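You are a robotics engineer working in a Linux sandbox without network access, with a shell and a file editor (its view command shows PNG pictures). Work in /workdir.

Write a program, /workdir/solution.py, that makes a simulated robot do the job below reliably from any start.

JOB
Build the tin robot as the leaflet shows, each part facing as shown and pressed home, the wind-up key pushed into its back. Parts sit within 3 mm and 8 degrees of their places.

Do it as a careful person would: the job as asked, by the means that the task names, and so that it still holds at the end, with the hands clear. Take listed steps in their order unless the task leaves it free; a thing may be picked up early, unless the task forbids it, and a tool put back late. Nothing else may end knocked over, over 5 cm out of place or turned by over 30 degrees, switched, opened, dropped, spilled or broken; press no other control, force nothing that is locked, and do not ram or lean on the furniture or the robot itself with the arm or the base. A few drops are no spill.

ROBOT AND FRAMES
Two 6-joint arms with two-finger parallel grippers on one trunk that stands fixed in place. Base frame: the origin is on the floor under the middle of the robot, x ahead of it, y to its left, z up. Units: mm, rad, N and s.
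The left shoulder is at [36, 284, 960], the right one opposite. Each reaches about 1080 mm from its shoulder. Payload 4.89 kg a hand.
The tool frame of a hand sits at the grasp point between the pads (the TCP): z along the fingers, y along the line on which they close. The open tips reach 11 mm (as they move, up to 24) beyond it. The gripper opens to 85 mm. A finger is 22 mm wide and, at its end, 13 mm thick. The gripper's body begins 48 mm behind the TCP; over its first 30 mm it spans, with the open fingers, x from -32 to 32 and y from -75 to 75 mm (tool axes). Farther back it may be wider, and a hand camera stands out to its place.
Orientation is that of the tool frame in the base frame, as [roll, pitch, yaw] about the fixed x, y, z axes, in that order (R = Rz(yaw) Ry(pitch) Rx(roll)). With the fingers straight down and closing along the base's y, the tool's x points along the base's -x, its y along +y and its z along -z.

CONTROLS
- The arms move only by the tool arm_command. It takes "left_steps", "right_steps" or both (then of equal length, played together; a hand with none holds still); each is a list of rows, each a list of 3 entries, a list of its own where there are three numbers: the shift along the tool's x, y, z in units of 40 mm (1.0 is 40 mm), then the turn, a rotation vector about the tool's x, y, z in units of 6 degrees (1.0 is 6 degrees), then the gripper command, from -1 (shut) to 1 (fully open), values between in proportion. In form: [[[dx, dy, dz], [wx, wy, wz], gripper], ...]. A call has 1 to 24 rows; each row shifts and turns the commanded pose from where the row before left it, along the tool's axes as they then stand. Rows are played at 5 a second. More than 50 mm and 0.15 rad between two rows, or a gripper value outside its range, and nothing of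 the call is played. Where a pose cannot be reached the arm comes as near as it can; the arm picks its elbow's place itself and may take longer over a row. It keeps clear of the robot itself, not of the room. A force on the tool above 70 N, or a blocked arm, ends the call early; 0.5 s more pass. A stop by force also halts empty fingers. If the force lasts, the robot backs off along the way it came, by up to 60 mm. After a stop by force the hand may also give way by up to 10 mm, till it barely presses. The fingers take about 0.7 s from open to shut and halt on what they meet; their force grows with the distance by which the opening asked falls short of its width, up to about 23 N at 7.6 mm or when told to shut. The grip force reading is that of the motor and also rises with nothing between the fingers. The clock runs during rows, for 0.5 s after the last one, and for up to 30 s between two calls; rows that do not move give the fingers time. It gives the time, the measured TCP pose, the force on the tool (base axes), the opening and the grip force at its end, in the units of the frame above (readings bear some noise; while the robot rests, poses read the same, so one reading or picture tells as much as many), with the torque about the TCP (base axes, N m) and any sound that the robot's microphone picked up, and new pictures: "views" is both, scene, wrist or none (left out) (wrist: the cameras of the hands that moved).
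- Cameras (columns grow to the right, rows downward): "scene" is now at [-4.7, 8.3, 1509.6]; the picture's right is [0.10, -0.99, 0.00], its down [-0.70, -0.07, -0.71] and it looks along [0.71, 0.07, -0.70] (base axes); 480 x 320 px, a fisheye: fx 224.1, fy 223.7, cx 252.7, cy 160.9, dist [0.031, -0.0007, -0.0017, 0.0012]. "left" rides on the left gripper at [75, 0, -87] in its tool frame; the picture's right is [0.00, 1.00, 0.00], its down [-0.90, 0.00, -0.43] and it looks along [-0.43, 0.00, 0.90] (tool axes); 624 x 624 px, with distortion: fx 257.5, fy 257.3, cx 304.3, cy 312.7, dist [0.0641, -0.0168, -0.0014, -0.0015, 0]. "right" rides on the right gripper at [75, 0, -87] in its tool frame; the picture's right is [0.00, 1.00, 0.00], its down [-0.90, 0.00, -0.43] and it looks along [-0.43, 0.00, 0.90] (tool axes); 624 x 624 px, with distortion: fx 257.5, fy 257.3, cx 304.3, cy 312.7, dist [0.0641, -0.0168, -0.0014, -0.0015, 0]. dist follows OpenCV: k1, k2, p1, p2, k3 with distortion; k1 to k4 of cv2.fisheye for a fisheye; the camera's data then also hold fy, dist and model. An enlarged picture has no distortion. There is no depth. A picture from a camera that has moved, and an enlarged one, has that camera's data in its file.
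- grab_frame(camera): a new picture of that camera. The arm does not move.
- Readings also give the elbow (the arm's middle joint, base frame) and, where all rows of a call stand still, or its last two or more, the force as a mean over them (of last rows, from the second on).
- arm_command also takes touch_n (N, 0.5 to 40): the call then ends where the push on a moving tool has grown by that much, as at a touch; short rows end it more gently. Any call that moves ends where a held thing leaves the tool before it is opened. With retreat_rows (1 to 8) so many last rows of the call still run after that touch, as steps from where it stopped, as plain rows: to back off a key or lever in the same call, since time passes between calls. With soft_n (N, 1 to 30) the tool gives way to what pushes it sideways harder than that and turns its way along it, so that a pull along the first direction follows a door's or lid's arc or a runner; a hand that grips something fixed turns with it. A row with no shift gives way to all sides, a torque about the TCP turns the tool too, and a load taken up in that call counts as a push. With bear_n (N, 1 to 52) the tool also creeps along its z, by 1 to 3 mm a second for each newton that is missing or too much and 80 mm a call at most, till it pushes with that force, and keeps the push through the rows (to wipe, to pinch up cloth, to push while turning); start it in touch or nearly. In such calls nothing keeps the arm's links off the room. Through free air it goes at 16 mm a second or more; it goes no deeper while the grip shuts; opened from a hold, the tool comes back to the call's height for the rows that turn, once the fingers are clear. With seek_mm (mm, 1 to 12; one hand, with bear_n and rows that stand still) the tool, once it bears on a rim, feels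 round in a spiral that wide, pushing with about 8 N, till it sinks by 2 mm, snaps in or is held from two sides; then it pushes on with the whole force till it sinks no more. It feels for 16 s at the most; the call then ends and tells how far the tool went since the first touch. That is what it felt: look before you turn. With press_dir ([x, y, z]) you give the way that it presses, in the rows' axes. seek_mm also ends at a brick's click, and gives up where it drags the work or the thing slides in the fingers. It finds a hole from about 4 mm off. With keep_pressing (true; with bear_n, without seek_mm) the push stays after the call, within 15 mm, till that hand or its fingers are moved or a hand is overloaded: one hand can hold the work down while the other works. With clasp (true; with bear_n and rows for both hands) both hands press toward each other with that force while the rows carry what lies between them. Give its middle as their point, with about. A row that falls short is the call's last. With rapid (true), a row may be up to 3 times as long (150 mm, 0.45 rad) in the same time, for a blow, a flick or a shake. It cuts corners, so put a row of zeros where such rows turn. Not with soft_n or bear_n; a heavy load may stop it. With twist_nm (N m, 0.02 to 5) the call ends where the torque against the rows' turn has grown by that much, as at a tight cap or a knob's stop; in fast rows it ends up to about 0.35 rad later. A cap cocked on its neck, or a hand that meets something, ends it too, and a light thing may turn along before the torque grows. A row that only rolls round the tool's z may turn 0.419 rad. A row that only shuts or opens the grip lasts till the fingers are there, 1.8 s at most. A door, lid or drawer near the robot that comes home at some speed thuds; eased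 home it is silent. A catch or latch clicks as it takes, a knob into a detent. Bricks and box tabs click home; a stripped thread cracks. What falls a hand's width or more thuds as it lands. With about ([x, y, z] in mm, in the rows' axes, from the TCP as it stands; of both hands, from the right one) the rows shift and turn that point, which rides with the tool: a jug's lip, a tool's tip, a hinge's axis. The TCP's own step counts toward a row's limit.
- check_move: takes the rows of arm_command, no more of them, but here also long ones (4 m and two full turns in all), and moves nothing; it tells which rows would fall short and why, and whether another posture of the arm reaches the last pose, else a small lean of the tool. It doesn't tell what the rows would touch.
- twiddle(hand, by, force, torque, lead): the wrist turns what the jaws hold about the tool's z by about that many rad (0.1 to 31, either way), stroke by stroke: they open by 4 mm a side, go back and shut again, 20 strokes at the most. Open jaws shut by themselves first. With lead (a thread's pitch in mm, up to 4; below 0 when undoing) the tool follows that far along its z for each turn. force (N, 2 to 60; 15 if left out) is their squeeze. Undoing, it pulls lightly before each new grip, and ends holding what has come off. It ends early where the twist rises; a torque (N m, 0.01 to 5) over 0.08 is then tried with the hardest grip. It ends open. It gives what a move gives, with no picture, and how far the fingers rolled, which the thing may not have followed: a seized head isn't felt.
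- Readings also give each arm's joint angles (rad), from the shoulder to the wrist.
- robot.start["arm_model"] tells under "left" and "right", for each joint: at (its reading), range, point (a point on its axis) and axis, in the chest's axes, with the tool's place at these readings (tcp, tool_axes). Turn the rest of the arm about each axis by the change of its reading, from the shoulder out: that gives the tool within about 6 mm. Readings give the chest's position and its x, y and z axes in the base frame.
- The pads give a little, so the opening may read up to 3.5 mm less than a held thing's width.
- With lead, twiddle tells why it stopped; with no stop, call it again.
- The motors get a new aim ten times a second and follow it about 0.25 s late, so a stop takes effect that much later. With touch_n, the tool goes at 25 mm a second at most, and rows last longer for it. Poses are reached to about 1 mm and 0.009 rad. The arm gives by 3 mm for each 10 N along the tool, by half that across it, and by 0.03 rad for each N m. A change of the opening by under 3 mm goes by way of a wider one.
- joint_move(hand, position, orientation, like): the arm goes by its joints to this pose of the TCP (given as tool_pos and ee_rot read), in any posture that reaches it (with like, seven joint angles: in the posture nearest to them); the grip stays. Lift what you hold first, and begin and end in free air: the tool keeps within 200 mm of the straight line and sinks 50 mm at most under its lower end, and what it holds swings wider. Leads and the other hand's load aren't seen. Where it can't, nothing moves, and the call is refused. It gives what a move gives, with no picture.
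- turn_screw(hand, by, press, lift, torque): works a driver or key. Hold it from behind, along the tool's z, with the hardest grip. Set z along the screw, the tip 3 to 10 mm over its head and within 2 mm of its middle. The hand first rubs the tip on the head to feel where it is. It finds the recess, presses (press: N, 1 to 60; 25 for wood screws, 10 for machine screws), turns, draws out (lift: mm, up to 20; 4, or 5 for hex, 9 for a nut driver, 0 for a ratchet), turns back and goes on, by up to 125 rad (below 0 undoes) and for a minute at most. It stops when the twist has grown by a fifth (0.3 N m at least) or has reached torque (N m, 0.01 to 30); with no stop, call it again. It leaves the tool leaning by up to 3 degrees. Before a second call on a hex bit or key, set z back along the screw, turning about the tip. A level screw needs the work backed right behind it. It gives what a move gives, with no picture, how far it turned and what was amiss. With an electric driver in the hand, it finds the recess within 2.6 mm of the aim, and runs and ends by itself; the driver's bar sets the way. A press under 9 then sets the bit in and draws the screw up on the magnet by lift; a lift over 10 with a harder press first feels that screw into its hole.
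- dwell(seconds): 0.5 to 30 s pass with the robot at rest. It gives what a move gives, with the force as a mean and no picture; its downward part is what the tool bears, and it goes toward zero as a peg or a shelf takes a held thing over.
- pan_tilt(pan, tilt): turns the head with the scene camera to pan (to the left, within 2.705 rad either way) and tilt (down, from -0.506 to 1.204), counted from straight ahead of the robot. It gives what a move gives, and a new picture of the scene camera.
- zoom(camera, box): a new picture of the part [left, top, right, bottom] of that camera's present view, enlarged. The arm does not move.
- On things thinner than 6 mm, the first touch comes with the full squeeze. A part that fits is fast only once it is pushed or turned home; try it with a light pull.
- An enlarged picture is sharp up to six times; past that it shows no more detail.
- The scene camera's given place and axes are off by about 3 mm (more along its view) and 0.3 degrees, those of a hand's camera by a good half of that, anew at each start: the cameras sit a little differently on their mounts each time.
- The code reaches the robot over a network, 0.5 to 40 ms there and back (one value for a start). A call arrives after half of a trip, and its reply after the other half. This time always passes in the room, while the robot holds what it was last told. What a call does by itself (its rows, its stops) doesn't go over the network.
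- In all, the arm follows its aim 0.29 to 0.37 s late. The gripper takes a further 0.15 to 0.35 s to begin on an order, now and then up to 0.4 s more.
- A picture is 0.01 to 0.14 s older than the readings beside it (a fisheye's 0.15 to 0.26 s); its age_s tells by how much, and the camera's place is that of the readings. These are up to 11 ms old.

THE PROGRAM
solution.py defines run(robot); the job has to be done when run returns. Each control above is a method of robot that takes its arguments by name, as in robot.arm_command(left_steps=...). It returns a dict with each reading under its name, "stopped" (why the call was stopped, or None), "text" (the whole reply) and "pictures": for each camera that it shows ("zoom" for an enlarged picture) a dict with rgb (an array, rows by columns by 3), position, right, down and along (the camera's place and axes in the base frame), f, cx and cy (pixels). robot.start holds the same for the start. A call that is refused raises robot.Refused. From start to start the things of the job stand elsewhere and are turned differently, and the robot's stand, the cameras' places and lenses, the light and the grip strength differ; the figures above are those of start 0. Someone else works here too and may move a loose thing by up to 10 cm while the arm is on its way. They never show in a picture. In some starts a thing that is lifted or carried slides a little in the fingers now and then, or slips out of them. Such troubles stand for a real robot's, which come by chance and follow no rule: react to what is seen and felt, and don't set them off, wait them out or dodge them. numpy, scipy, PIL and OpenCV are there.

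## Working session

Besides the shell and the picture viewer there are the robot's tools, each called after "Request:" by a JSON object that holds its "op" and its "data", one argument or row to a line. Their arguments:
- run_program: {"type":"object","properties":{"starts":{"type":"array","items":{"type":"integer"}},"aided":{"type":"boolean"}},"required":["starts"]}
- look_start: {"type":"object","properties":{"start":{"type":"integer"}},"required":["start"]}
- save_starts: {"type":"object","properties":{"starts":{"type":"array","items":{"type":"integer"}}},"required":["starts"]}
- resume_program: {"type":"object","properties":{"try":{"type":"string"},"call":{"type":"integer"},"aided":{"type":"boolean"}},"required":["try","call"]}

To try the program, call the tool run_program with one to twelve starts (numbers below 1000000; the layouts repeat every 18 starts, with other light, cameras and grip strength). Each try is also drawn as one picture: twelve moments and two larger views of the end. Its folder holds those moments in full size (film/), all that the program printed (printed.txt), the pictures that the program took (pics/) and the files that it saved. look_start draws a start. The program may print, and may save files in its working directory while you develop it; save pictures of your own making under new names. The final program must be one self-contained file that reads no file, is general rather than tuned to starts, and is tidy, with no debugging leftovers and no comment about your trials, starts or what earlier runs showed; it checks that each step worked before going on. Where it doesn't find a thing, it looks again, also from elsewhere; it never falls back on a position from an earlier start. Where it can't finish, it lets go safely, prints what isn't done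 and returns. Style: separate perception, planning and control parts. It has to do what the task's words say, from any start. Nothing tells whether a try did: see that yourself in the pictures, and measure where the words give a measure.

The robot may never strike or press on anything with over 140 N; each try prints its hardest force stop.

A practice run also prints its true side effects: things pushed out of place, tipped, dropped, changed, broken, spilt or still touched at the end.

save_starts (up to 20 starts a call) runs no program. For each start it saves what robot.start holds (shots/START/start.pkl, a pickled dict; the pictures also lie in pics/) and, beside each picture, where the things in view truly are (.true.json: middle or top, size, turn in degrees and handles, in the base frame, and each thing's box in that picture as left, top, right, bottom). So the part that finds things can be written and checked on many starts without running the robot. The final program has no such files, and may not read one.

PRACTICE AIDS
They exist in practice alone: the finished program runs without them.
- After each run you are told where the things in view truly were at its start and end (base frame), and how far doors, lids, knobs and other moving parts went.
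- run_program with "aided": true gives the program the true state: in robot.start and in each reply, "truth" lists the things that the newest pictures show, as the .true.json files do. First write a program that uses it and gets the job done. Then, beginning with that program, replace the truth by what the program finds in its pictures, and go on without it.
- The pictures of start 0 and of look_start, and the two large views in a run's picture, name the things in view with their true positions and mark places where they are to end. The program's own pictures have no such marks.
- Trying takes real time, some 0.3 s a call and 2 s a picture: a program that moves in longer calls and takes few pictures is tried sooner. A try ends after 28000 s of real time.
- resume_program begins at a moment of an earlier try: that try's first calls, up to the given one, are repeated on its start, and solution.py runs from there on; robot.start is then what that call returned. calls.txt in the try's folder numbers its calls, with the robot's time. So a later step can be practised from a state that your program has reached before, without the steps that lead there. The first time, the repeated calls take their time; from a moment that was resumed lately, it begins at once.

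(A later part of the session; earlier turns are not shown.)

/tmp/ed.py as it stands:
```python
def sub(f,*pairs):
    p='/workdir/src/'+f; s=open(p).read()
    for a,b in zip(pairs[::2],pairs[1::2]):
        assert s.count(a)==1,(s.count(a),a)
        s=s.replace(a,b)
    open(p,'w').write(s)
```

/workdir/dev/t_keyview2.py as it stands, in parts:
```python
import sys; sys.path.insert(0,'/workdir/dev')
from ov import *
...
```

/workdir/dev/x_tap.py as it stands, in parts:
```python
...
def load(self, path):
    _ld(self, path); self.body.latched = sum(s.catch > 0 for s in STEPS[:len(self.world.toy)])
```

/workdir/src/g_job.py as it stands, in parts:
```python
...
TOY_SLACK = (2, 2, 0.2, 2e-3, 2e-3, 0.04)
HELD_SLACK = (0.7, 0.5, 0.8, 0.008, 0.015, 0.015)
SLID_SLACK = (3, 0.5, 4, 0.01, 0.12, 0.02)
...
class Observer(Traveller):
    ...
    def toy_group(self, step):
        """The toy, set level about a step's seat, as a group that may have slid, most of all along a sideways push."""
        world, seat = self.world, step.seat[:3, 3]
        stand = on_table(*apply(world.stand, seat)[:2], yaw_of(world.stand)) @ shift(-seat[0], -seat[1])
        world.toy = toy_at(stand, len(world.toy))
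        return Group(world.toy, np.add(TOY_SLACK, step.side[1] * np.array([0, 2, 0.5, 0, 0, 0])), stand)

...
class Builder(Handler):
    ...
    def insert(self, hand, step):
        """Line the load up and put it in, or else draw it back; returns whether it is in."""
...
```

View /workdir/runs/045_start2/film.png

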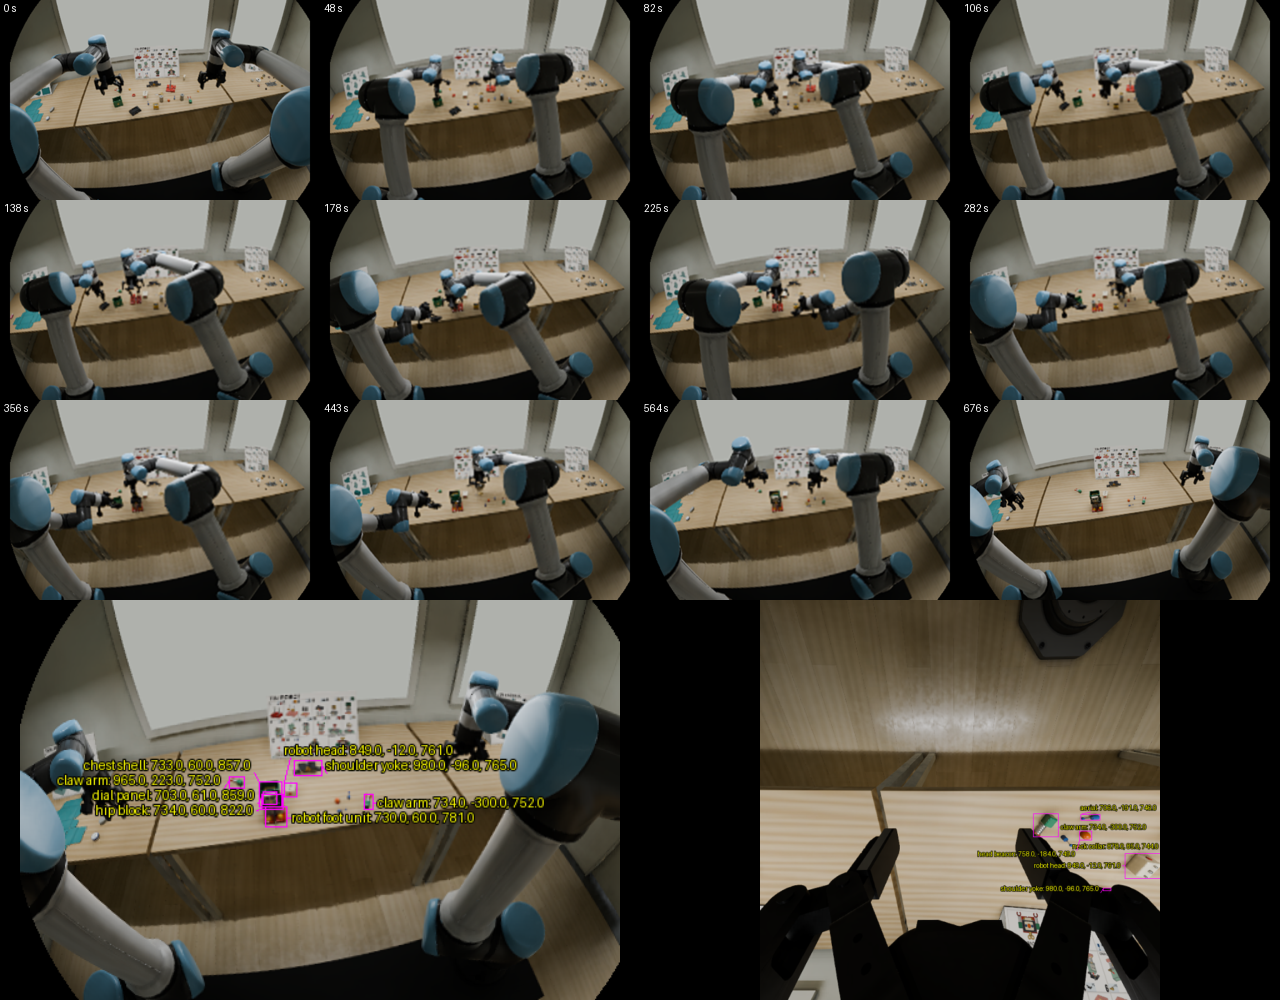

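```bash
cd /workdir && sed -n 140,158p runs/045_start22/trace.txt | cut -c1-240; echo; for f in runs/0[2-4]*/trace.txt; do grep -B4 "insert False" $f | grep "line_up.*toy" | sed "s|^|$f |" | cut -c1-220; done; python3 dev/ov.py runs/045_start22 "[76,77,78,81]" 2 700
```

```text
[509 c226]   offs [68] chest [-0.1  0.2 -0.1] r[-0.4 -0.2 -0.1]
[509 c226] == state 8 panel call 226 cpu 109
[519 c230]   fit take [69] panel 0.61/334 [-1.7  0.8 -0. ] r[-0.  -0.  -0.2]
[527 c234]    shut 40.0
[527 c234]   took panel 805.4,-401.7,32 right w 40.0 (40.2) tilt 0 [-0.3  0.  -0.2] r[0. 0. 0.]
[538 c239]   fit line_up [70, 71] toy 0.44/2081 [ 1.5 -0.5  0.2] r[ 0.1 -0.1 -0.2] | panel 0.58/422 [ 0.1 -0.5 -0.1] r[-0.1  1.3  0.3]
[538 c239]   fit line_up [70, 71] panel 0.57/422 [-0.1  0.   0.1] r[0.2 0.1 0.1]
[540 c241]    > r {'soft_n': 30, 'touch_n': 3} [0.  0.5 1. ] w 40.0 z 909.6 stopped in row 5 (right hand): the force on the to 
[541 c242]    > r {'bear_n': 6} [-1.2 -0.1  6.7] w 40.0 z 909.4  
[544 c243]   insert False [ 0.5 -0.  34.6] r[ 0.3 -0.2 -0.4]
[544 c245]   fit line_up [72, 73] toy 0.43/2007 [-0.6 -0.4  0.3] r[ 0.1 -0.1  0.3] | panel 0.61/423 [ 0.3  0.5 -0.2] r[-0.1  0.2 -0.3]
[544 c245]   fit line_up [72, 73] panel 0.61/423 [-0.  0.  0.] r[0.1 0.1 0.1]
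[552 c249]   insert True [ 0.2  0.3 -0.2] r[-0.  -0.   0.1]
[554 c252]   fit offsets [74] toy 0.39/1310 [1.  1.4 0.3] r[ 0.1  0.2 -0.5]
[554 c252]   fit offsets [74] panel 0.55/284 [ 0.2 -0.1 -1.7] r[ 0.6 -0.  -0.1]
[554 c252]   offs [74] panel [ 0.2 -0.1 -0.2] r[ 0.6 -0.  -0.1]
[554 c252] == state 9 key call 252 cpu 112
[567 c256]   fit take [75] key 0.53/291 [0.5 0.7 0. ] r[-0.  0. -1.]
[574 c259]    shut 37.7

runs/025_start0/trace.txt [692 c321]   fit line_up [101, 102] toy 0.41/1831 [ 0.3 -0.7  0.6] r[0.  0.1 0.5] | head 0.60/528 [ 0.3 -0.1 -0.1] r[ 0.1  0.3 -0.3]
runs/025_start0/trace.txt [714 c337]   fit line_up [105, 106] toy 0.42/1805 [-0.3  0.1  0.6] r[-0.   0.1 -0. ] | head 0.60/527 [ 0.1 -0.1  0. ] r[-0.1 -0.  -0.1]
runs/025_start0/trace.txt [778 c372]   fit line_up [117, 118] toy 0.43/1846 [ 0.5 -1.1  0.5] r[0.  0.1 0.5] | head 0.59/527 [-0.  -0.2 -0. ] r[ 0.   0.3 -0. ]
runs/025_start0/trace.txt [800 c388]   fit line_up [121, 122] toy 0.43/1779 [-0.1 -0.1  0.6] r[-0.   0.1 -0. ] | head 0.60/529 [ 0.1 -0.2  0.1] r[ 0.1 -0.1  0.1]
runs/025_start0/trace.txt [875 c429]   fit line_up [135, 136] toy 0.41/1763 [-0.3 -0.2  0.7] r[-0.   0.1 -0. ] | head 0.60/530 [ 0.4 -0.3  0.1] r[-0.1 -0.   0. ]
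runs/025_start0/trace.txt [886 c437]   fit line_up [137, 138] toy 0.41/1776 [-0.   0.3  0.6] r[ 0.  -0.   0.1] | head 0.60/528 [-0.1  0.1 -0.3] r[-0.  -0.1 -0. ]
runs/025_start0/trace.txt [948 c470]   fit line_up [149, 150] toy 0.41/1822 [ 0.3 -0.8  0.5] r[-0.1  0.1  0.5] | head 0.58/526 [ 0.2  0.1 -0. ] r[-0.2 -0.2 -0.1]
runs/025_start0/trace.txt [969 c484]   fit line_up [153, 154] toy 0.41/1753 [-0.   0.   0.5] r[-0.  0.  0.] | head 0.60/528 [-0.1 -0.1 -0.1] r[0.  0.1 0. ]
runs/025_start0/trace.txt [1030 c516]   fit line_up [165, 166] toy 0.41/1841 [ 0.1 -1.   0.7] r[-0.   0.   0.4] | head 0.61/527 [ 0.1 -0.2 -0.2] r[-0.1  0.2 -0.1]
runs/025_start0/trace.txt [1041 c524]   fit line_up [167, 168] toy 0.42/1781 [-0.1  0.3  0.8] r[0.  0.  0.1] | head 0.60/530 [ 0.  0. -0.] r[-0.1 -0.   0.1]
runs/025_start0/trace.txt [1050 c530]   fit line_up [169, 170] toy 0.41/1800 [0.2 0.2 0.7] r[ 0.  0. -0.] | head 0.59/528 [-0.5 -0.2  0. ] r[ 0.   0.  -0.3]
runs/025_start0/trace.txt [1112 c563]   fit line_up [181, 182] toy 0.41/1821 [ 0.7 -0.9  0.6] r[-0.   0.   0.4] | head 0.60/528 [ 0.5 -0.2 -0.3] r[ 0.1  0.1 -0.3]
runs/025_start0/trace.txt [1122 c571]   fit line_up [183, 184] toy 0.41/1751 [-0.6  0.3  0.7] r[ 0.   0.1 -0. ] | head 0.59/528 [-0.3  0.1  0.1] r[-0.1  0.1 -0. ]
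runs/025_start0/trace.txt [1130 c577]   fit line_up [185, 186] toy 0.41/1780 [0.1 0.1 0.8] r[ 0. -0.  0.] | head 0.60/528 [-0.1  0.   0.1] r[0.2 0.  0. ]
runs/033_start15/trace.txt [456 c207]   fit line_up [63, 64] toy 0.51/1504 [ 0.7  1.1 -0.1] r[-0.1 -0.  -0.1] | hip 0.51/446 [ 0.2  0.3 -0.1] r[ 0.2 -0.4  0.2]
runs/033_start15/trace.txt [557 c261]   fit line_up [77, 78] toy 0.45/2072 [ 0.9 -0.8  0.4] r[ 0.1 -0.  -0.2] | panel 0.52/426 [-0.3  0.2 -0.2] r[-0.   1.2  0.4]
runs/036_start15/trace.txt [468 c222]   fit line_up [59, 60] toy 0.44/2053 [ 1.1 -0.5  0.3] r[ 0.1  0.1 -0.1] | panel 0.52/424 [-0.9  0.3 -0.4] r[0.  1.1 0.2]
runs/041_start16/trace.txt [512 c236]   fit line_up [68, 69] toy 0.43/2015 [ 1.1 -0.8  0.5] r[ 0.1 -0.   0. ] | panel 0.52/425 [-1.7  0.1 -0.6] r[-0.1  1.   1. ]
runs/042_start21/trace.txt [876 c420]   fit line_up [114, 115] toy 0.45/2195 [-1.1 -1.1  0.6] r[-0.  -0.1  0.1] | aerial 0.53/90 [1.1 0.2 0.1] r[ 0.  -0.6  0.4]
runs/044_start22/trace.txt [565 c251]   fit line_up [72, 73] toy 0.49/1131 [ 2.  -1.3  0.2] r[ 0.   0.1 -0.1] | key 0.64/387 [-0.2 -0.3 -0.5] r[0.1 0.4 0.5]
runs/044_start22/trace.txt [573 c257]   fit line_up [74, 75] toy 0.48/822 [-0.  -9.5  0.4] r[ 0.2 -0.  -2. ] | key 0.56/340 [ 0.2  0.3 -0. ] r[-0.1  0.4 -0.1]
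runs/044_start22/trace.txt [576 c260]   fit line_up [76, 77] toy 0.41/943 [-0.3 -0.3  0.4] r[ 0.   0.1 -0.3] | key 0.65/385 [-0.2 -0.2  0.2] r[ 0.4 -0.1  0. ]
runs/044_start22/trace.txt [581 c264]   fit line_up [78, 79] toy 0.51/852 [ 0.6 -5.2  0.4] r[ 0.1  0.1 -1.4] | key 0.55/318 [-0.   0.4  0.2] r[0.  0.9 0.1]
runs/044_start22/trace.txt [583 c267]   fit line_up [80, 81] toy 0.44/930 [ 0.6 -0.4  0.1] r[-0.   0.1 -0.2] | key 0.63/385 [ 0.2 -0.2  0. ] r[ 0.3 -0.6 -0. ]
runs/044_start22/trace.txt [590 c272]   fit line_up [82, 83] toy 0.46/793 [ -0.8 -12.1   0.1] r[ 0.1  0.  -2.6] | key 0.58/347 [-0.3 -0.2  0.1] r[-0.4  0.1  0. ]
runs/045_start22/trace.txt [538 c239]   fit line_up [70, 71] toy 0.44/2081 [ 1.5 -0.5  0.2] r[ 0.1 -0.1 -0.2] | panel 0.58/422 [ 0.1 -0.5 -0.1] r[-0.1  1.3  0.3]
```

View /tmp/ov.png

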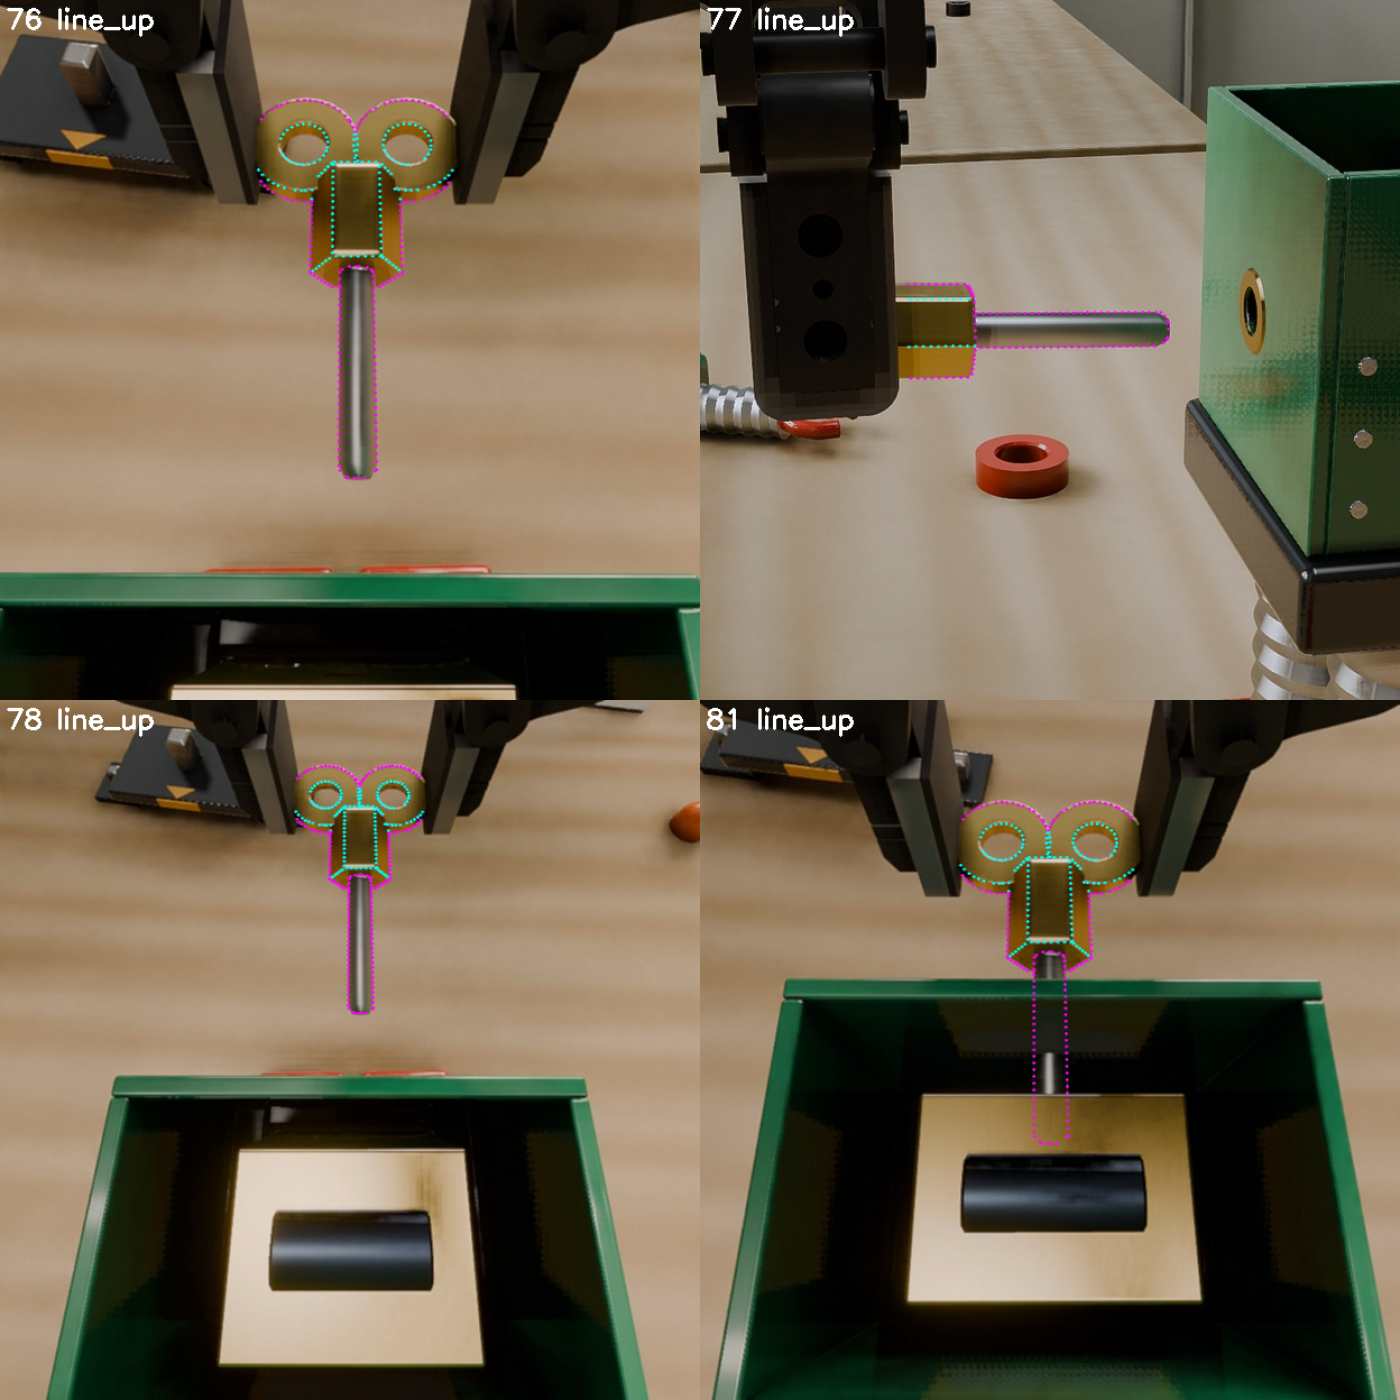

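```bash
cd /workdir && cat > /tmp/e2.py <<'EOF'
import sys; sys.path.insert(0,'/workdir/dev')
from ed import sub
sub('g_job.py', "np.add(TOY_SLACK, step.side[1] * np.array([0, 2, 0.5, 0, 0, 0]))", "PUSHED_SLACK if step.side[1] else TOY_SLACK")
sub('g_job.py', """HELD_SLACK = (0.7""", """PUSHED_SLACK = (2, 4, 0.7, 2e-3, 2e-3, 0.04)
HELD_SLACK = (0.7""")
EOF
python3 /tmp/e2.py && ./build.sh && cp solution.py dev/solution_046.py && cp -r src dev/src_046 && diff dev/solution_043.py solution.py; awk 'length>120' solution.py | wc -l
```

```text
1100c1100
<     'panel': Grip('x', 40.2, 25.5, 0, -14.6), 'key': Grip('x', 38.8, 1.5, 0, 25), 'yoke': Grip('y', 10.4, 31.7),
---
>     'panel': Grip('x', 40.2, 25.5, 0, -15.6), 'key': Grip('x', 38.8, 1.5, 0, 25), 'yoke': Grip('y', 10.4, 31.7),
1597a1598
> PUSHED_SLACK = (2, 4, 0.7, 2e-3, 2e-3, 0.04)
1603a1605
> CHEST_RIM = (0, -8, 39)
1840c1842
<         return Group(world.toy, np.add(TOY_SLACK, (0, 2 * step.side[1], 0, 0, 0, 0)), stand)
---
>         return Group(world.toy, PUSHED_SLACK if step.side[1] else TOY_SLACK, stand)
1848a1851,1853
>         if step.kind == 'key':
>             # Only the chest's rim, seen from above, tells well where the hole lies sideways.
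>             views.append(hand.look(apply(self.world.stand @ step.seat, CHEST_RIM), 45))
0
```

Request:
{"op": "run_program", "data": {
  "starts": [30,31,32,34,35]
}}

```text
start 30: the program ran to its end; ended at 878 s after 445 calls; force stops 0; side effects: none; picture: runs/046_start30/film.png
truly, at the start (base frame, mm): robot foot unit middle [718.0, 14.0, 781.0], turned 103.0 degrees; ribbed leg middle [662.0, 183.0, 767.0], turned 3.0 degrees; ribbed leg middle [920.0, -57.0, 767.0], turned -170.0 degrees; clockwork motor middle [761.0, -215.0, 762.0], turned -16.0 degrees; dial panel middle [787.0, -325.0, 761.0], turned -83.0 degrees; wind-up key middle [753.0, -105.0, 747.0], turned 106.0 degrees; neck collar middle [686.0, -363.0, 744.0], turned -39.0 degrees; toe lamp middle [683.0, 291.0, 747.0], turned -12.0 degrees; toe lamp middle [684.0, -265.0, 747.0], turned 134.0 degrees; hip block middle [802.0, 295.0, 752.0], turned -69.0 degrees; chest shell middle [976.0, 249.0, 771.0], turned -153.0 degrees; shoulder yoke middle [904.0, 65.0, 765.0], turned 111.0 degrees; claw arm middle [898.0, 391.0, 752.0], turned 82.0 degrees; claw arm middle [954.0, -184.0, 752.0], turned 9.0 degrees; robot head middle [817.0, 1.0, 761.0], turned 76.0 degrees; head beacon middle [795.0, 111.0, 749.0], turned -149.0 degrees
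truly, at the end (base frame, mm): robot foot unit middle [722.0, -2.0, 781.0], turned -90.0 degrees; ribbed leg middle [729.0, 21.0, 783.0], turned -74.0 degrees; ribbed leg middle [729.0, -24.0, 783.0], turned -80.0 degrees; clockwork motor middle [728.0, -2.0, 848.0], turned 90.0 degrees; dial panel middle [696.0, -1.0, 859.0], turned -90.0 degrees; wind-up key middle [754.0, -2.0, 855.0], turned -92.0 degrees; neck collar middle [728.0, -2.0, 901.0], turned 65.0 degrees; toe lamp middle [697.0, 20.0, 763.0], turned 1.0 degrees; toe lamp middle [697.0, -24.0, 763.0], turned 122.0 degrees; hip block middle [727.0, -2.0, 822.0], turned -90.0 degrees; chest shell middle [725.0, -2.0, 857.0], turned -90.0 degrees; shoulder yoke middle [728.0, -2.0, 892.0], turned -90.0 degrees; claw arm middle [702.0, 50.0, 884.0], turned -90.0 degrees; claw arm middle [702.0, -54.0, 884.0], turned -90.0 degrees; robot head middle [728.0, -2.0, 927.0], turned -89.0 degrees; head beacon middle [728.0, -2.0, 951.0], turned -135.0 degrees
Not fitted: nothing.
Fitted, but in doubt: nothing.
Catches not heard to hold: 0.

start 31: the program ran to its end; ended at 877 s after 423 calls; force stops 0; side effects: none; picture: runs/046_start31/film.png
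truly, at the start (base frame, mm): robot foot unit middle [807.0, -25.0, 781.0], turned 55.0 degrees; ribbed leg middle [660.0, 34.0, 767.0], turned -45.0 degrees; ribbed leg middle [904.0, 57.0, 767.0], turned -152.0 degrees; clockwork motor middle [847.0, -310.0, 762.0], turned 12.0 degrees; dial panel middle [674.0, -112.0, 761.0], turned 22.0 degrees; wind-up key middle [733.0, -215.0, 747.0], turned 43.0 degrees; neck collar middle [628.0, -215.0, 744.0], turned 158.0 degrees; toe lamp middle [700.0, 368.0, 747.0], turned 3.0 degrees; toe lamp middle [803.0, -115.0, 747.0], turned 38.0 degrees; hip block middle [675.0, 156.0, 752.0], turned -157.0 degrees; chest shell middle [803.0, 255.0, 771.0], turned -46.0 degrees; shoulder yoke middle [929.0, 171.0, 765.0], turned 66.0 degrees; claw arm middle [819.0, 349.0, 752.0], turned -120.0 degrees; claw arm middle [965.0, -199.0, 752.0], turned 48.0 degrees; robot head middle [915.0, -66.0, 761.0], turned 26.0 degrees; head beacon middle [723.0, -49.0, 749.0], turned 101.0 degrees
truly, at the end (base frame, mm): robot foot unit middle [728.0, 14.0, 781.0], turned -90.0 degrees; ribbed leg middle [734.0, 36.0, 783.0], turned -125.0 degrees; ribbed leg middle [734.0, -8.0, 783.0], turned 126.0 degrees; clockwork motor middle [733.0, 14.0, 848.0], turned 89.0 degrees; dial panel middle [701.0, 15.0, 859.0], turned -91.0 degrees; wind-up key middle [760.0, 14.0, 855.0], turned -91.0 degrees; neck collar middle [734.0, 14.0, 901.0], turned -107.0 degrees; toe lamp middle [703.0, -7.0, 763.0], turned -39.0 degrees; toe lamp middle [703.0, 37.0, 763.0], turned 34.0 degrees; hip block middle [732.0, 14.0, 822.0], turned -91.0 degrees; chest shell middle [731.0, 14.0, 857.0], turned -91.0 degrees; shoulder yoke middle [734.0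, 14.0, 892.0], turned -91.0 degrees; claw arm middle [709.0, 67.0, 884.0], turned -91.0 degrees; claw arm middle [707.0, -38.0, 884.0], turned -90.0 degrees; robot head middle [734.0, 14.0, 927.0], turned -91.0 degrees; head beacon middle [734.0, 14.0, 951.0], turned -164.0 degrees
Not fitted: nothing.
Fitted, but in doubt: nothing.
Catches not heard to hold: 0.

start 32: the program ran to its end; ended at 1296 s after 655 calls; force stops 0; side effects: tr beacon on the floor; picture: runs/046_start32/film.png
truly, at the start (base frame, mm): robot foot unit middle [757.0, 108.0, 781.0], turned -155.0 degrees; ribbed leg middle [826.0, -17.0, 767.0], turned -39.0 degrees; ribbed leg middle [773.0, -22.0, 767.0], turned 98.0 degrees; clockwork motor middle [856.0, -85.0, 762.0], turned -112.0 degrees; dial panel middle [946.0, -137.0, 761.0], turned 153.0 degrees; wind-up key middle [648.0, 131.0, 747.0], turned 151.0 degrees; neck collar middle [649.0, 266.0, 744.0], turned -138.0 degrees; toe lamp middle [807.0, 355.0, 747.0], turned 9.0 degrees; toe lamp middle [664.0, -192.0, 747.0], turned -125.0 degrees; hip block middle [756.0, 246.0, 752.0], turned 68.0 degrees; chest shell middle [906.0, 429.0, 771.0], turned 44.0 degrees; shoulder yoke middle [875.0, 216.0, 765.0], turned 96.0 degrees; claw arm middle [697.0, 345.0, 752.0], turned -94.0 degrees; claw arm middle [672.0, -284.0, 752.0], turned 119.0 degrees; robot head middle [886.0, 85.0, 761.0], turned -28.0 degrees; head beacon middle [740.0, -74.0, 749.0], turned 141.0 degrees
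truly, at the end (base frame, mm): robot foot unit middle [721.0, 1.0, 781.0], turned -90.0 degrees; ribbed leg middle [727.0, -21.0, 783.0], turned -117.0 degrees; ribbed leg middle [727.0, 23.0, 783.0], turned 162.0 degrees; clockwork motor middle [727.0, 1.0, 848.0], turned -91.0 degrees; dial panel middle [694.0, 1.0, 859.0], turned -91.0 degrees; wind-up key middle [753.0, 0.0, 855.0], turned -92.0 degrees; neck collar middle [727.0, 1.0, 901.0], turned 145.0 degrees; toe lamp middle [696.0, -21.0, 763.0], turned 28.0 degrees; hip block middle [725.0, 1.0, 822.0], turned -91.0 degrees; chest shell middle [724.0, 1.0, 857.0], turned -91.0 degrees; shoulder yoke middle [727.0, 1.0, 892.0], turned -91.0 degrees; claw arm middle [700.0, -51.0, 884.0], turned -91.0 degrees; claw arm middle [702.0, 53.0, 884.0], turned -91.0 degrees; robot head middle [727.0, 1.0, 927.0], turned -91.0 degrees; head beacon middle [408.0, -115.0, 10.0], turned -167.0 degrees; aerial middle [843.0, 306.0, 758.0], turned -16.0 degrees
Trouble: the beacon slipped.
Trouble: the chest slipped.
Trouble: there is no way to get at the beacon.
Trouble: there is no way to get at the beacon.
Trouble: there is no way to get at the beacon.
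Trouble: the beacon is not to be seen.
Trouble: the beacon is not to be seen.
Trouble: there is no way to get at the beacon.
Trouble: there is no way to get at the beacon.
Trouble: the beacon is not to be seen.
Not fitted: beacon, aerial, aerial.
Fitted, but in doubt: nothing.
Catches not heard to hold: 0.

start 34: the program ran to its end; ended at 863 s after 421 calls; force stops 0; side effects: none; picture: runs/046_start34/film.png
truly, at the start (base frame, mm): robot foot unit middle [758.0, -119.0, 781.0], turned 73.0 degrees; ribbed leg middle [747.0, 143.0, 767.0], turned -66.0 degrees; ribbed leg middle [874.0, -294.0, 767.0], turned 174.0 degrees; clockwork motor middle [847.0, -128.0, 762.0], turned 129.0 degrees; dial panel middle [978.0, -355.0, 761.0], turned 0.0 degrees; wind-up key middle [621.0, -235.0, 747.0], turned -7.0 degrees; neck collar middle [858.0, -219.0, 744.0], turned -124.0 degrees; toe lamp middle [704.0, 265.0, 747.0], turned 179.0 degrees; toe lamp middle [766.0, -295.0, 747.0], turned -106.0 degrees; hip block middle [974.0, 194.0, 752.0], turned 146.0 degrees; chest shell middle [857.0, 303.0, 771.0], turned -38.0 degrees; shoulder yoke middle [907.0, 14.0, 765.0], turned -125.0 degrees; claw arm middle [660.0, 50.0, 752.0], turned -12.0 degrees; claw arm middle [646.0, -442.0, 752.0], turned 41.0 degrees; robot head middle [963.0, -147.0, 761.0], turned -162.0 degrees; head beacon middle [709.0, -300.0, 749.0], turned -67.0 degrees
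truly, at the end (base frame, mm): robot foot unit middle [719.0, 0.0, 781.0], turned -89.0 degrees; ribbed leg middle [725.0, 22.0, 783.0], turned -134.0 degrees; ribbed leg middle [725.0, -23.0, 783.0], turned -89.0 degrees; dial panel middle [692.0, -1.0, 859.0], turned -89.0 degrees; wind-up key middle [750.0, 0.0, 855.0], turned -90.0 degrees; neck collar middle [725.0, -1.0, 901.0], turned -36.0 degrees; toe lamp middle [694.0, 21.0, 763.0], turned 171.0 degrees; toe lamp middle [694.0, -23.0, 763.0], turned -71.0 degrees; hip block middle [723.0, 0.0, 822.0], turned -89.0 degrees; chest shell middle [722.0, 0.0, 857.0], turned -89.0 degrees; shoulder yoke middle [725.0, 0.0, 892.0], turned -89.0 degrees; claw arm middle [698.0, 51.0, 884.0], turned -89.0 degrees; claw arm middle [700.0, -53.0, 884.0], turned -89.0 degrees; robot head middle [725.0, 0.0, 927.0], turned -89.0 degrees; head beacon middle [725.0, 0.0, 951.0], turned 23.0 degrees; aerial middle [725.0, -19.0, 960.0], turned 99.0 degrees
Not fitted: nothing.
Fitted, but in doubt: nothing.
Catches not heard to hold: 0.

start 35: the program ran to its end; ended at 997 s after 476 calls; force stops 0; side effects: none; picture: runs/046_start35/film.png
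truly, at the start (base frame, mm): robot foot unit middle [837.0, -179.0, 781.0], turned -173.0 degrees; ribbed leg middle [870.0, 326.0, 767.0], turned -130.0 degrees; ribbed leg middle [690.0, -330.0, 767.0], turned -59.0 degrees; clockwork motor middle [867.0, -300.0, 762.0], turned -176.0 degrees; dial panel middle [803.0, -66.0, 761.0], turned -129.0 degrees; wind-up key middle [693.0, -38.0, 747.0], turned 13.0 degrees; neck collar middle [933.0, -260.0, 744.0], turned 12.0 degrees; toe lamp middle [809.0, -6.0, 747.0], turned 157.0 degrees; toe lamp middle [824.0, 70.0, 747.0], turned 56.0 degrees; hip block middle [704.0, 82.0, 752.0], turned -12.0 degrees; chest shell middle [874.0, -14.0, 771.0], turned -98.0 degrees; shoulder yoke middle [853.0, 209.0, 765.0], turned -72.0 degrees; claw arm middle [667.0, 432.0, 752.0], turned 42.0 degrees; claw arm middle [1057.0, -292.0, 752.0], turned 95.0 degrees; robot head middle [676.0, -218.0, 761.0], turned -86.0 degrees; head beacon middle [926.0, -308.0, 749.0], turned -155.0 degrees
truly, at the end (base frame, mm): robot foot unit middle [681.0, -1.0, 781.0], turned -90.0 degrees; ribbed leg middle [688.0, -23.0, 783.0], turned 133.0 degrees; ribbed leg middle [688.0, 22.0, 783.0], turned 50.0 degrees; clockwork motor middle [687.0, 0.0, 848.0], turned -90.0 degrees; dial panel middle [655.0, -1.0, 859.0], turned -91.0 degrees; wind-up key middle [713.0, -1.0, 855.0], turned -91.0 degrees; neck collar middle [687.0, 0.0, 901.0], turned 51.0 degrees; toe lamp middle [656.0, -23.0, 763.0], turned -173.0 degrees; toe lamp middle [657.0, 21.0, 763.0], turned 97.0 degrees; hip block middle [686.0, -1.0, 822.0], turned -90.0 degrees; chest shell middle [684.0, -1.0, 857.0], turned -91.0 degrees; shoulder yoke middle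 [687.0, -1.0, 892.0], turned -91.0 degrees; claw arm middle [662.0, 52.0, 884.0], turned -91.0 degrees; claw arm middle [661.0, -53.0, 884.0], turned -90.0 degrees; robot head middle [687.0, -1.0, 927.0], turned -91.0 degrees; head beacon middle [688.0, -1.0, 951.0], turned 51.0 degrees
Trouble: the beacon slipped.
Not fitted: nothing.
Fitted, but in doubt: nothing.
Catches not heard to hold: 0.
```

```bash
cd /workdir && sed -n 1,110p runs/046_start32/calls.txt | awk '{printf "%s:%s:%s  ", $1,$2,substr($4,1,4)} END {print ""}'; ls runs/046_start32/pics | head -130 | tr '\n' ' '; ls runs/046_start32/film
```

```text
1:2.3:arm_  2:2.3:zoom  3:2.4:zoom  4:4.9:arm_  5:4.9:zoom  6:5.0:zoom  7:7.6:arm_  8:7.6:zoom  9:7.6:zoom  10:10.1:arm_  11:10.1:zoom  12:10.2:zoom  13:33.5:arm_  14:33.5:zoom  15:37.5:arm_  16:37.5:zoom  17:41.5:arm_  18:41.5:zoom  19:45.6:arm_  20:45.6:zoom  21:49.6:arm_  22:49.6:zoom  23:53.6:arm_  24:53.6:zoom  25:60.6:arm_  26:60.6:zoom  27:63.2:arm_  28:63.2:zoom  29:69.2:arm_  30:69.3:zoom  31:72.4:arm_  32:72.4:zoom  33:81.0:arm_  34:81.0:zoom  35:85.3:arm_  36:86.8:arm_  37:89.8:arm_  38:92.5:arm_  39:95.2:arm_  40:97.1:arm_  41:98.4:arm_  42:98.4:zoom  43:98.4:zoom  44:101.0:arm_  45:101.0:zoom  46:101.0:zoom  47:103.3:arm_  48:103.3:zoom  49:103.4:zoom  50:105.9:arm_  51:105.9:zoom  52:106.0:zoom  53:118.7:arm_  54:118.7:zoom  55:122.4:arm_  56:122.4:zoom  57:126.4:arm_  58:126.4:zoom  59:130.2:arm_  60:130.2:zoom  61:142.3:arm_  62:142.3:zoom  63:148.5:arm_  64:150.2:arm_  65:150.2:zoom  66:155.1:arm_  67:155.1:zoom  68:157.8:arm_  69:157.8:zoom  70:162.5:arm_  71:162.5:zoom  72:167.1:arm_  73:167.2:zoom  74:171.8:arm_  75:171.9:zoom  76:174.8:arm_  77:174.8:zoom  78:181.2:arm_  79:181.3:zoom  80:185.5:arm_  81:187.2:arm_  82:192.1:arm_  83:197.3:arm_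  84:199.0:arm_  85:200.7:arm_  86:200.7:zoom  87:205.8:arm_  88:205.8:zoom  89:210.1:arm_  90:211.8:arm_  91:212.9:arm_  92:217.2:arm_  93:222.2:arm_  94:223.7:arm_  95:225.3:arm_  96:225.4:zoom  97:228.7:arm_  98:230.2:arm_  99:231.9:arm_  100:231.9:zoom  101:236.0:arm_  102:237.7:arm_  103:242.2:arm_  104:244.9:arm_  105:244.9:zoom  106:245.0:zoom  107:246.6:arm_  108:248.8:arm_  109:250.5:arm_  110:252.2:arm_  
000_left.json 000_left.png 000_right.json 000_right.png 000_scene.json 000_scene.png 002_zoom.json 002_zoom.png 003_zoom.json 003_zoom.png 005_zoom.json 005_zoom.png 006_zoom.json 006_zoom.png 009_zoom.json 009_zoom.png 010_zoom.json 010_zoom.png 012_zoom.json 012_zoom.png 013_zoom.json 013_zoom.png 016_zoom.json 016_zoom.png 018_zoom.json 018_zoom.png 021_zoom.json 021_zoom.png 023_zoom.json 023_zoom.png 026_zoom.json 026_zoom.png 028_zoom.json 028_zoom.png 031_zoom.json 031_zoom.png 033_zoom.json 033_zoom.png 036_zoom.json 036_zoom.png 038_zoom.json 038_zoom.png 041_zoom.json 041_zoom.png 052_zoom.json 052_zoom.png 053_zoom.json 053_zoom.png 055_zoom.json 055_zoom.png 056_zoom.json 056_zoom.png 058_zoom.json 058_zoom.png 059_zoom.json 059_zoom.png 062_zoom.json 062_zoom.png 063_zoom.json 063_zoom.png 066_zoom.json 066_zoom.png 068_zoom.json 068_zoom.png 071_zoom.json 071_zoom.png 073_zoom.json 073_zoom.png 076_zoom.json 076_zoom.png 080_zoom.json 080_zoom.png 082_zoom.json 082_zoom.png 084_zoom.json 084_zoom.png 087_zoom.json 087_zoom.png 089_zoom.json 089_zoom.png 092_zoom.json 092_zoom.png 094_zoom.json 094_zoom.png 097_zoom.json 097_zoom.png 105_zoom.json 105_zoom.png 108_zoom.json 108_zoom.png 117_zoom.json 117_zoom.png 122_zoom.json 122_zoom.png 128_zoom.json 128_zoom.png 129_zoom.json 129_zoom.png 137_zoom.json 137_zoom.png 141_zoom.json 141_zoom.png 148_zoom.json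 148_zoom.png 149_zoom.json 149_zoom.png 159_zoom.json 159_zoom.png 163_zoom.json 163_zoom.png 169_zoom.json 169_zoom.png 170_zoom.json 170_zoom.png 177_zoom.json 177_zoom.png 182_zoom.json 182_zoom.png 186_zoom.json 186_zoom.png 187_zoom.json 187_zoom.png 195_zoom.json 195_zoom.png 199_zoom.json 199_zoom.png 206_zoom.json 206_zoom.png 207_zoom.json 207_zoom.png 00_0s.png
01_69s.png
02_98s.png
03_163s.png
04_229s.png
05_290s.png
06_409s.png
07_526s.png
08_724s.png
09_1003s.png
10_1114s.png
11_1296s.png
```

View /workdir/runs/046_start32/film.png

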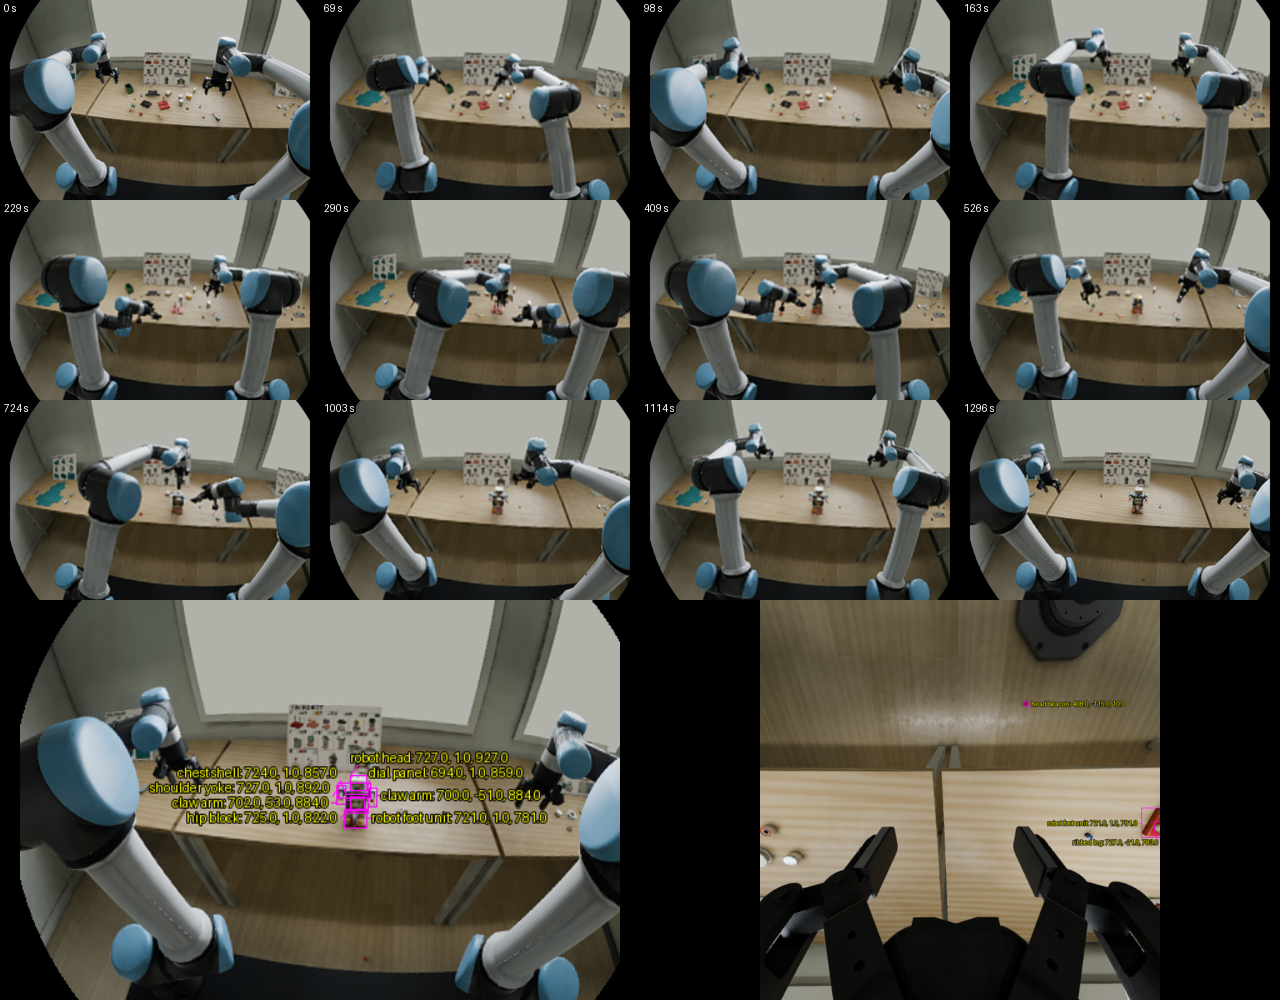

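```bash
cd /workdir && python3 - <<'EOF'
import cv2, numpy as np, json
d='runs/046_start32/pics/'
ims=[]
for n in ('041','052','053','055','056','062','063','076','080'):
    im=cv2.imread(d+n+'_zoom.png')[::-1,::-1].copy(); j=json.load(open(d+n+'_zoom.json'))
    im=cv2.resize(im,(520,520)); cv2.putText(im,n+' '+str(np.round(j['position']).astype(int).tolist()),(5,22),0,.7,(255,255,255),2); ims.append(im)
cv2.imwrite('/tmp/p.png',np.vstack([np.hstack(ims[i:i+3]) for i in (0,3,6)]))
EOF
grep -n "beacon\|lamp" src/a_shapes.py; sed -n '/^def find_route/,/^$/p' src/d_plan.py; sed -n '/^def between/,/^$/p' src/*.py
```

```text
305:    'lamp': Shape([('yellow', lathe([(8.95, 0), (8.95, 8.6), (7.65, 12), (3.4, 14.6)]))], [circle(4.4, 0, side=-1)]),
306:    'beacon': Shape([('orange', lathe([(9.9, 0), (9.9, 10.4), (8.25, 15.3), (4, 19.3)]))], [circle(4.4, 0, side=-1)]),
309:ROUND = ('lamp', 'leg', 'collar', 'beacon', 'aerial')
def find_route(hand, start, end, carried, obstacles, pace, lanes):
    """A path, by one of the lanes if it can, on which the arm keeps a margin, or as much as it has near the ends."""
    ends = [(pose[:3, 3], clearance(hand, pose, carried, obstacles) or 0.0) for pose in (start, end)]
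    ways = (itertools.product((11,), lanes), itertools.product((16, 10), detours(hand, start, end)))
    for margin, stops in itertools.chain(*ways):
        path, roll, before = path_through(hand, [start, *stops, end], pace), None, start
        for pose in path:
            solved = solve_arm(hand, pose)
            if not solved or (roll is not None and abs(solved[0][5] - roll) > 1):
                break
            roll = solved[0][5]
            tests = between(before, pose, step=18.0, angle=0.16)
            needs = [min(margin, *(gap - 1 + 0.03 * norm(t[:3, 3] - p) for p, gap in ends)) for t in tests]
            if solved[1].gap(obstacles) < needs[-1] or \
                    any(carried.at(t).gap(obstacles, margin) < need for t, need in zip(tests, needs)):
                break
            before = pose
        else:
            return path
    return None
def between(start, end, step=45.0, angle=0.14, laps=0):
    """Poses on the straight way from start (left out) to end; laps adds full turns of yaw."""
    (lean_a, yaw_a), (lean_b, yaw_b) = lean_and_yaw(start), lean_and_yaw(end)
    spin = wrap(yaw_b - yaw_a) + 2 * np.pi * laps
    way = end[:3, 3] - start[:3, 3]
    turning = np.sqrt(spin ** 2 + norm(lean_b - lean_a) ** 2 + norm(spin * np.cross(lean_a, lean_b)))
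    count = int(max(norm(way) / step, 1.05 * turning / angle)) + 1
    return [shift(*start[:3, 3] + s * way) @ turn(*lean_a + s * (lean_b - lean_a)) @ turn(z=yaw_a + s * spin) @ DOWN
            for s in np.arange(1, count + 1) / count]
```

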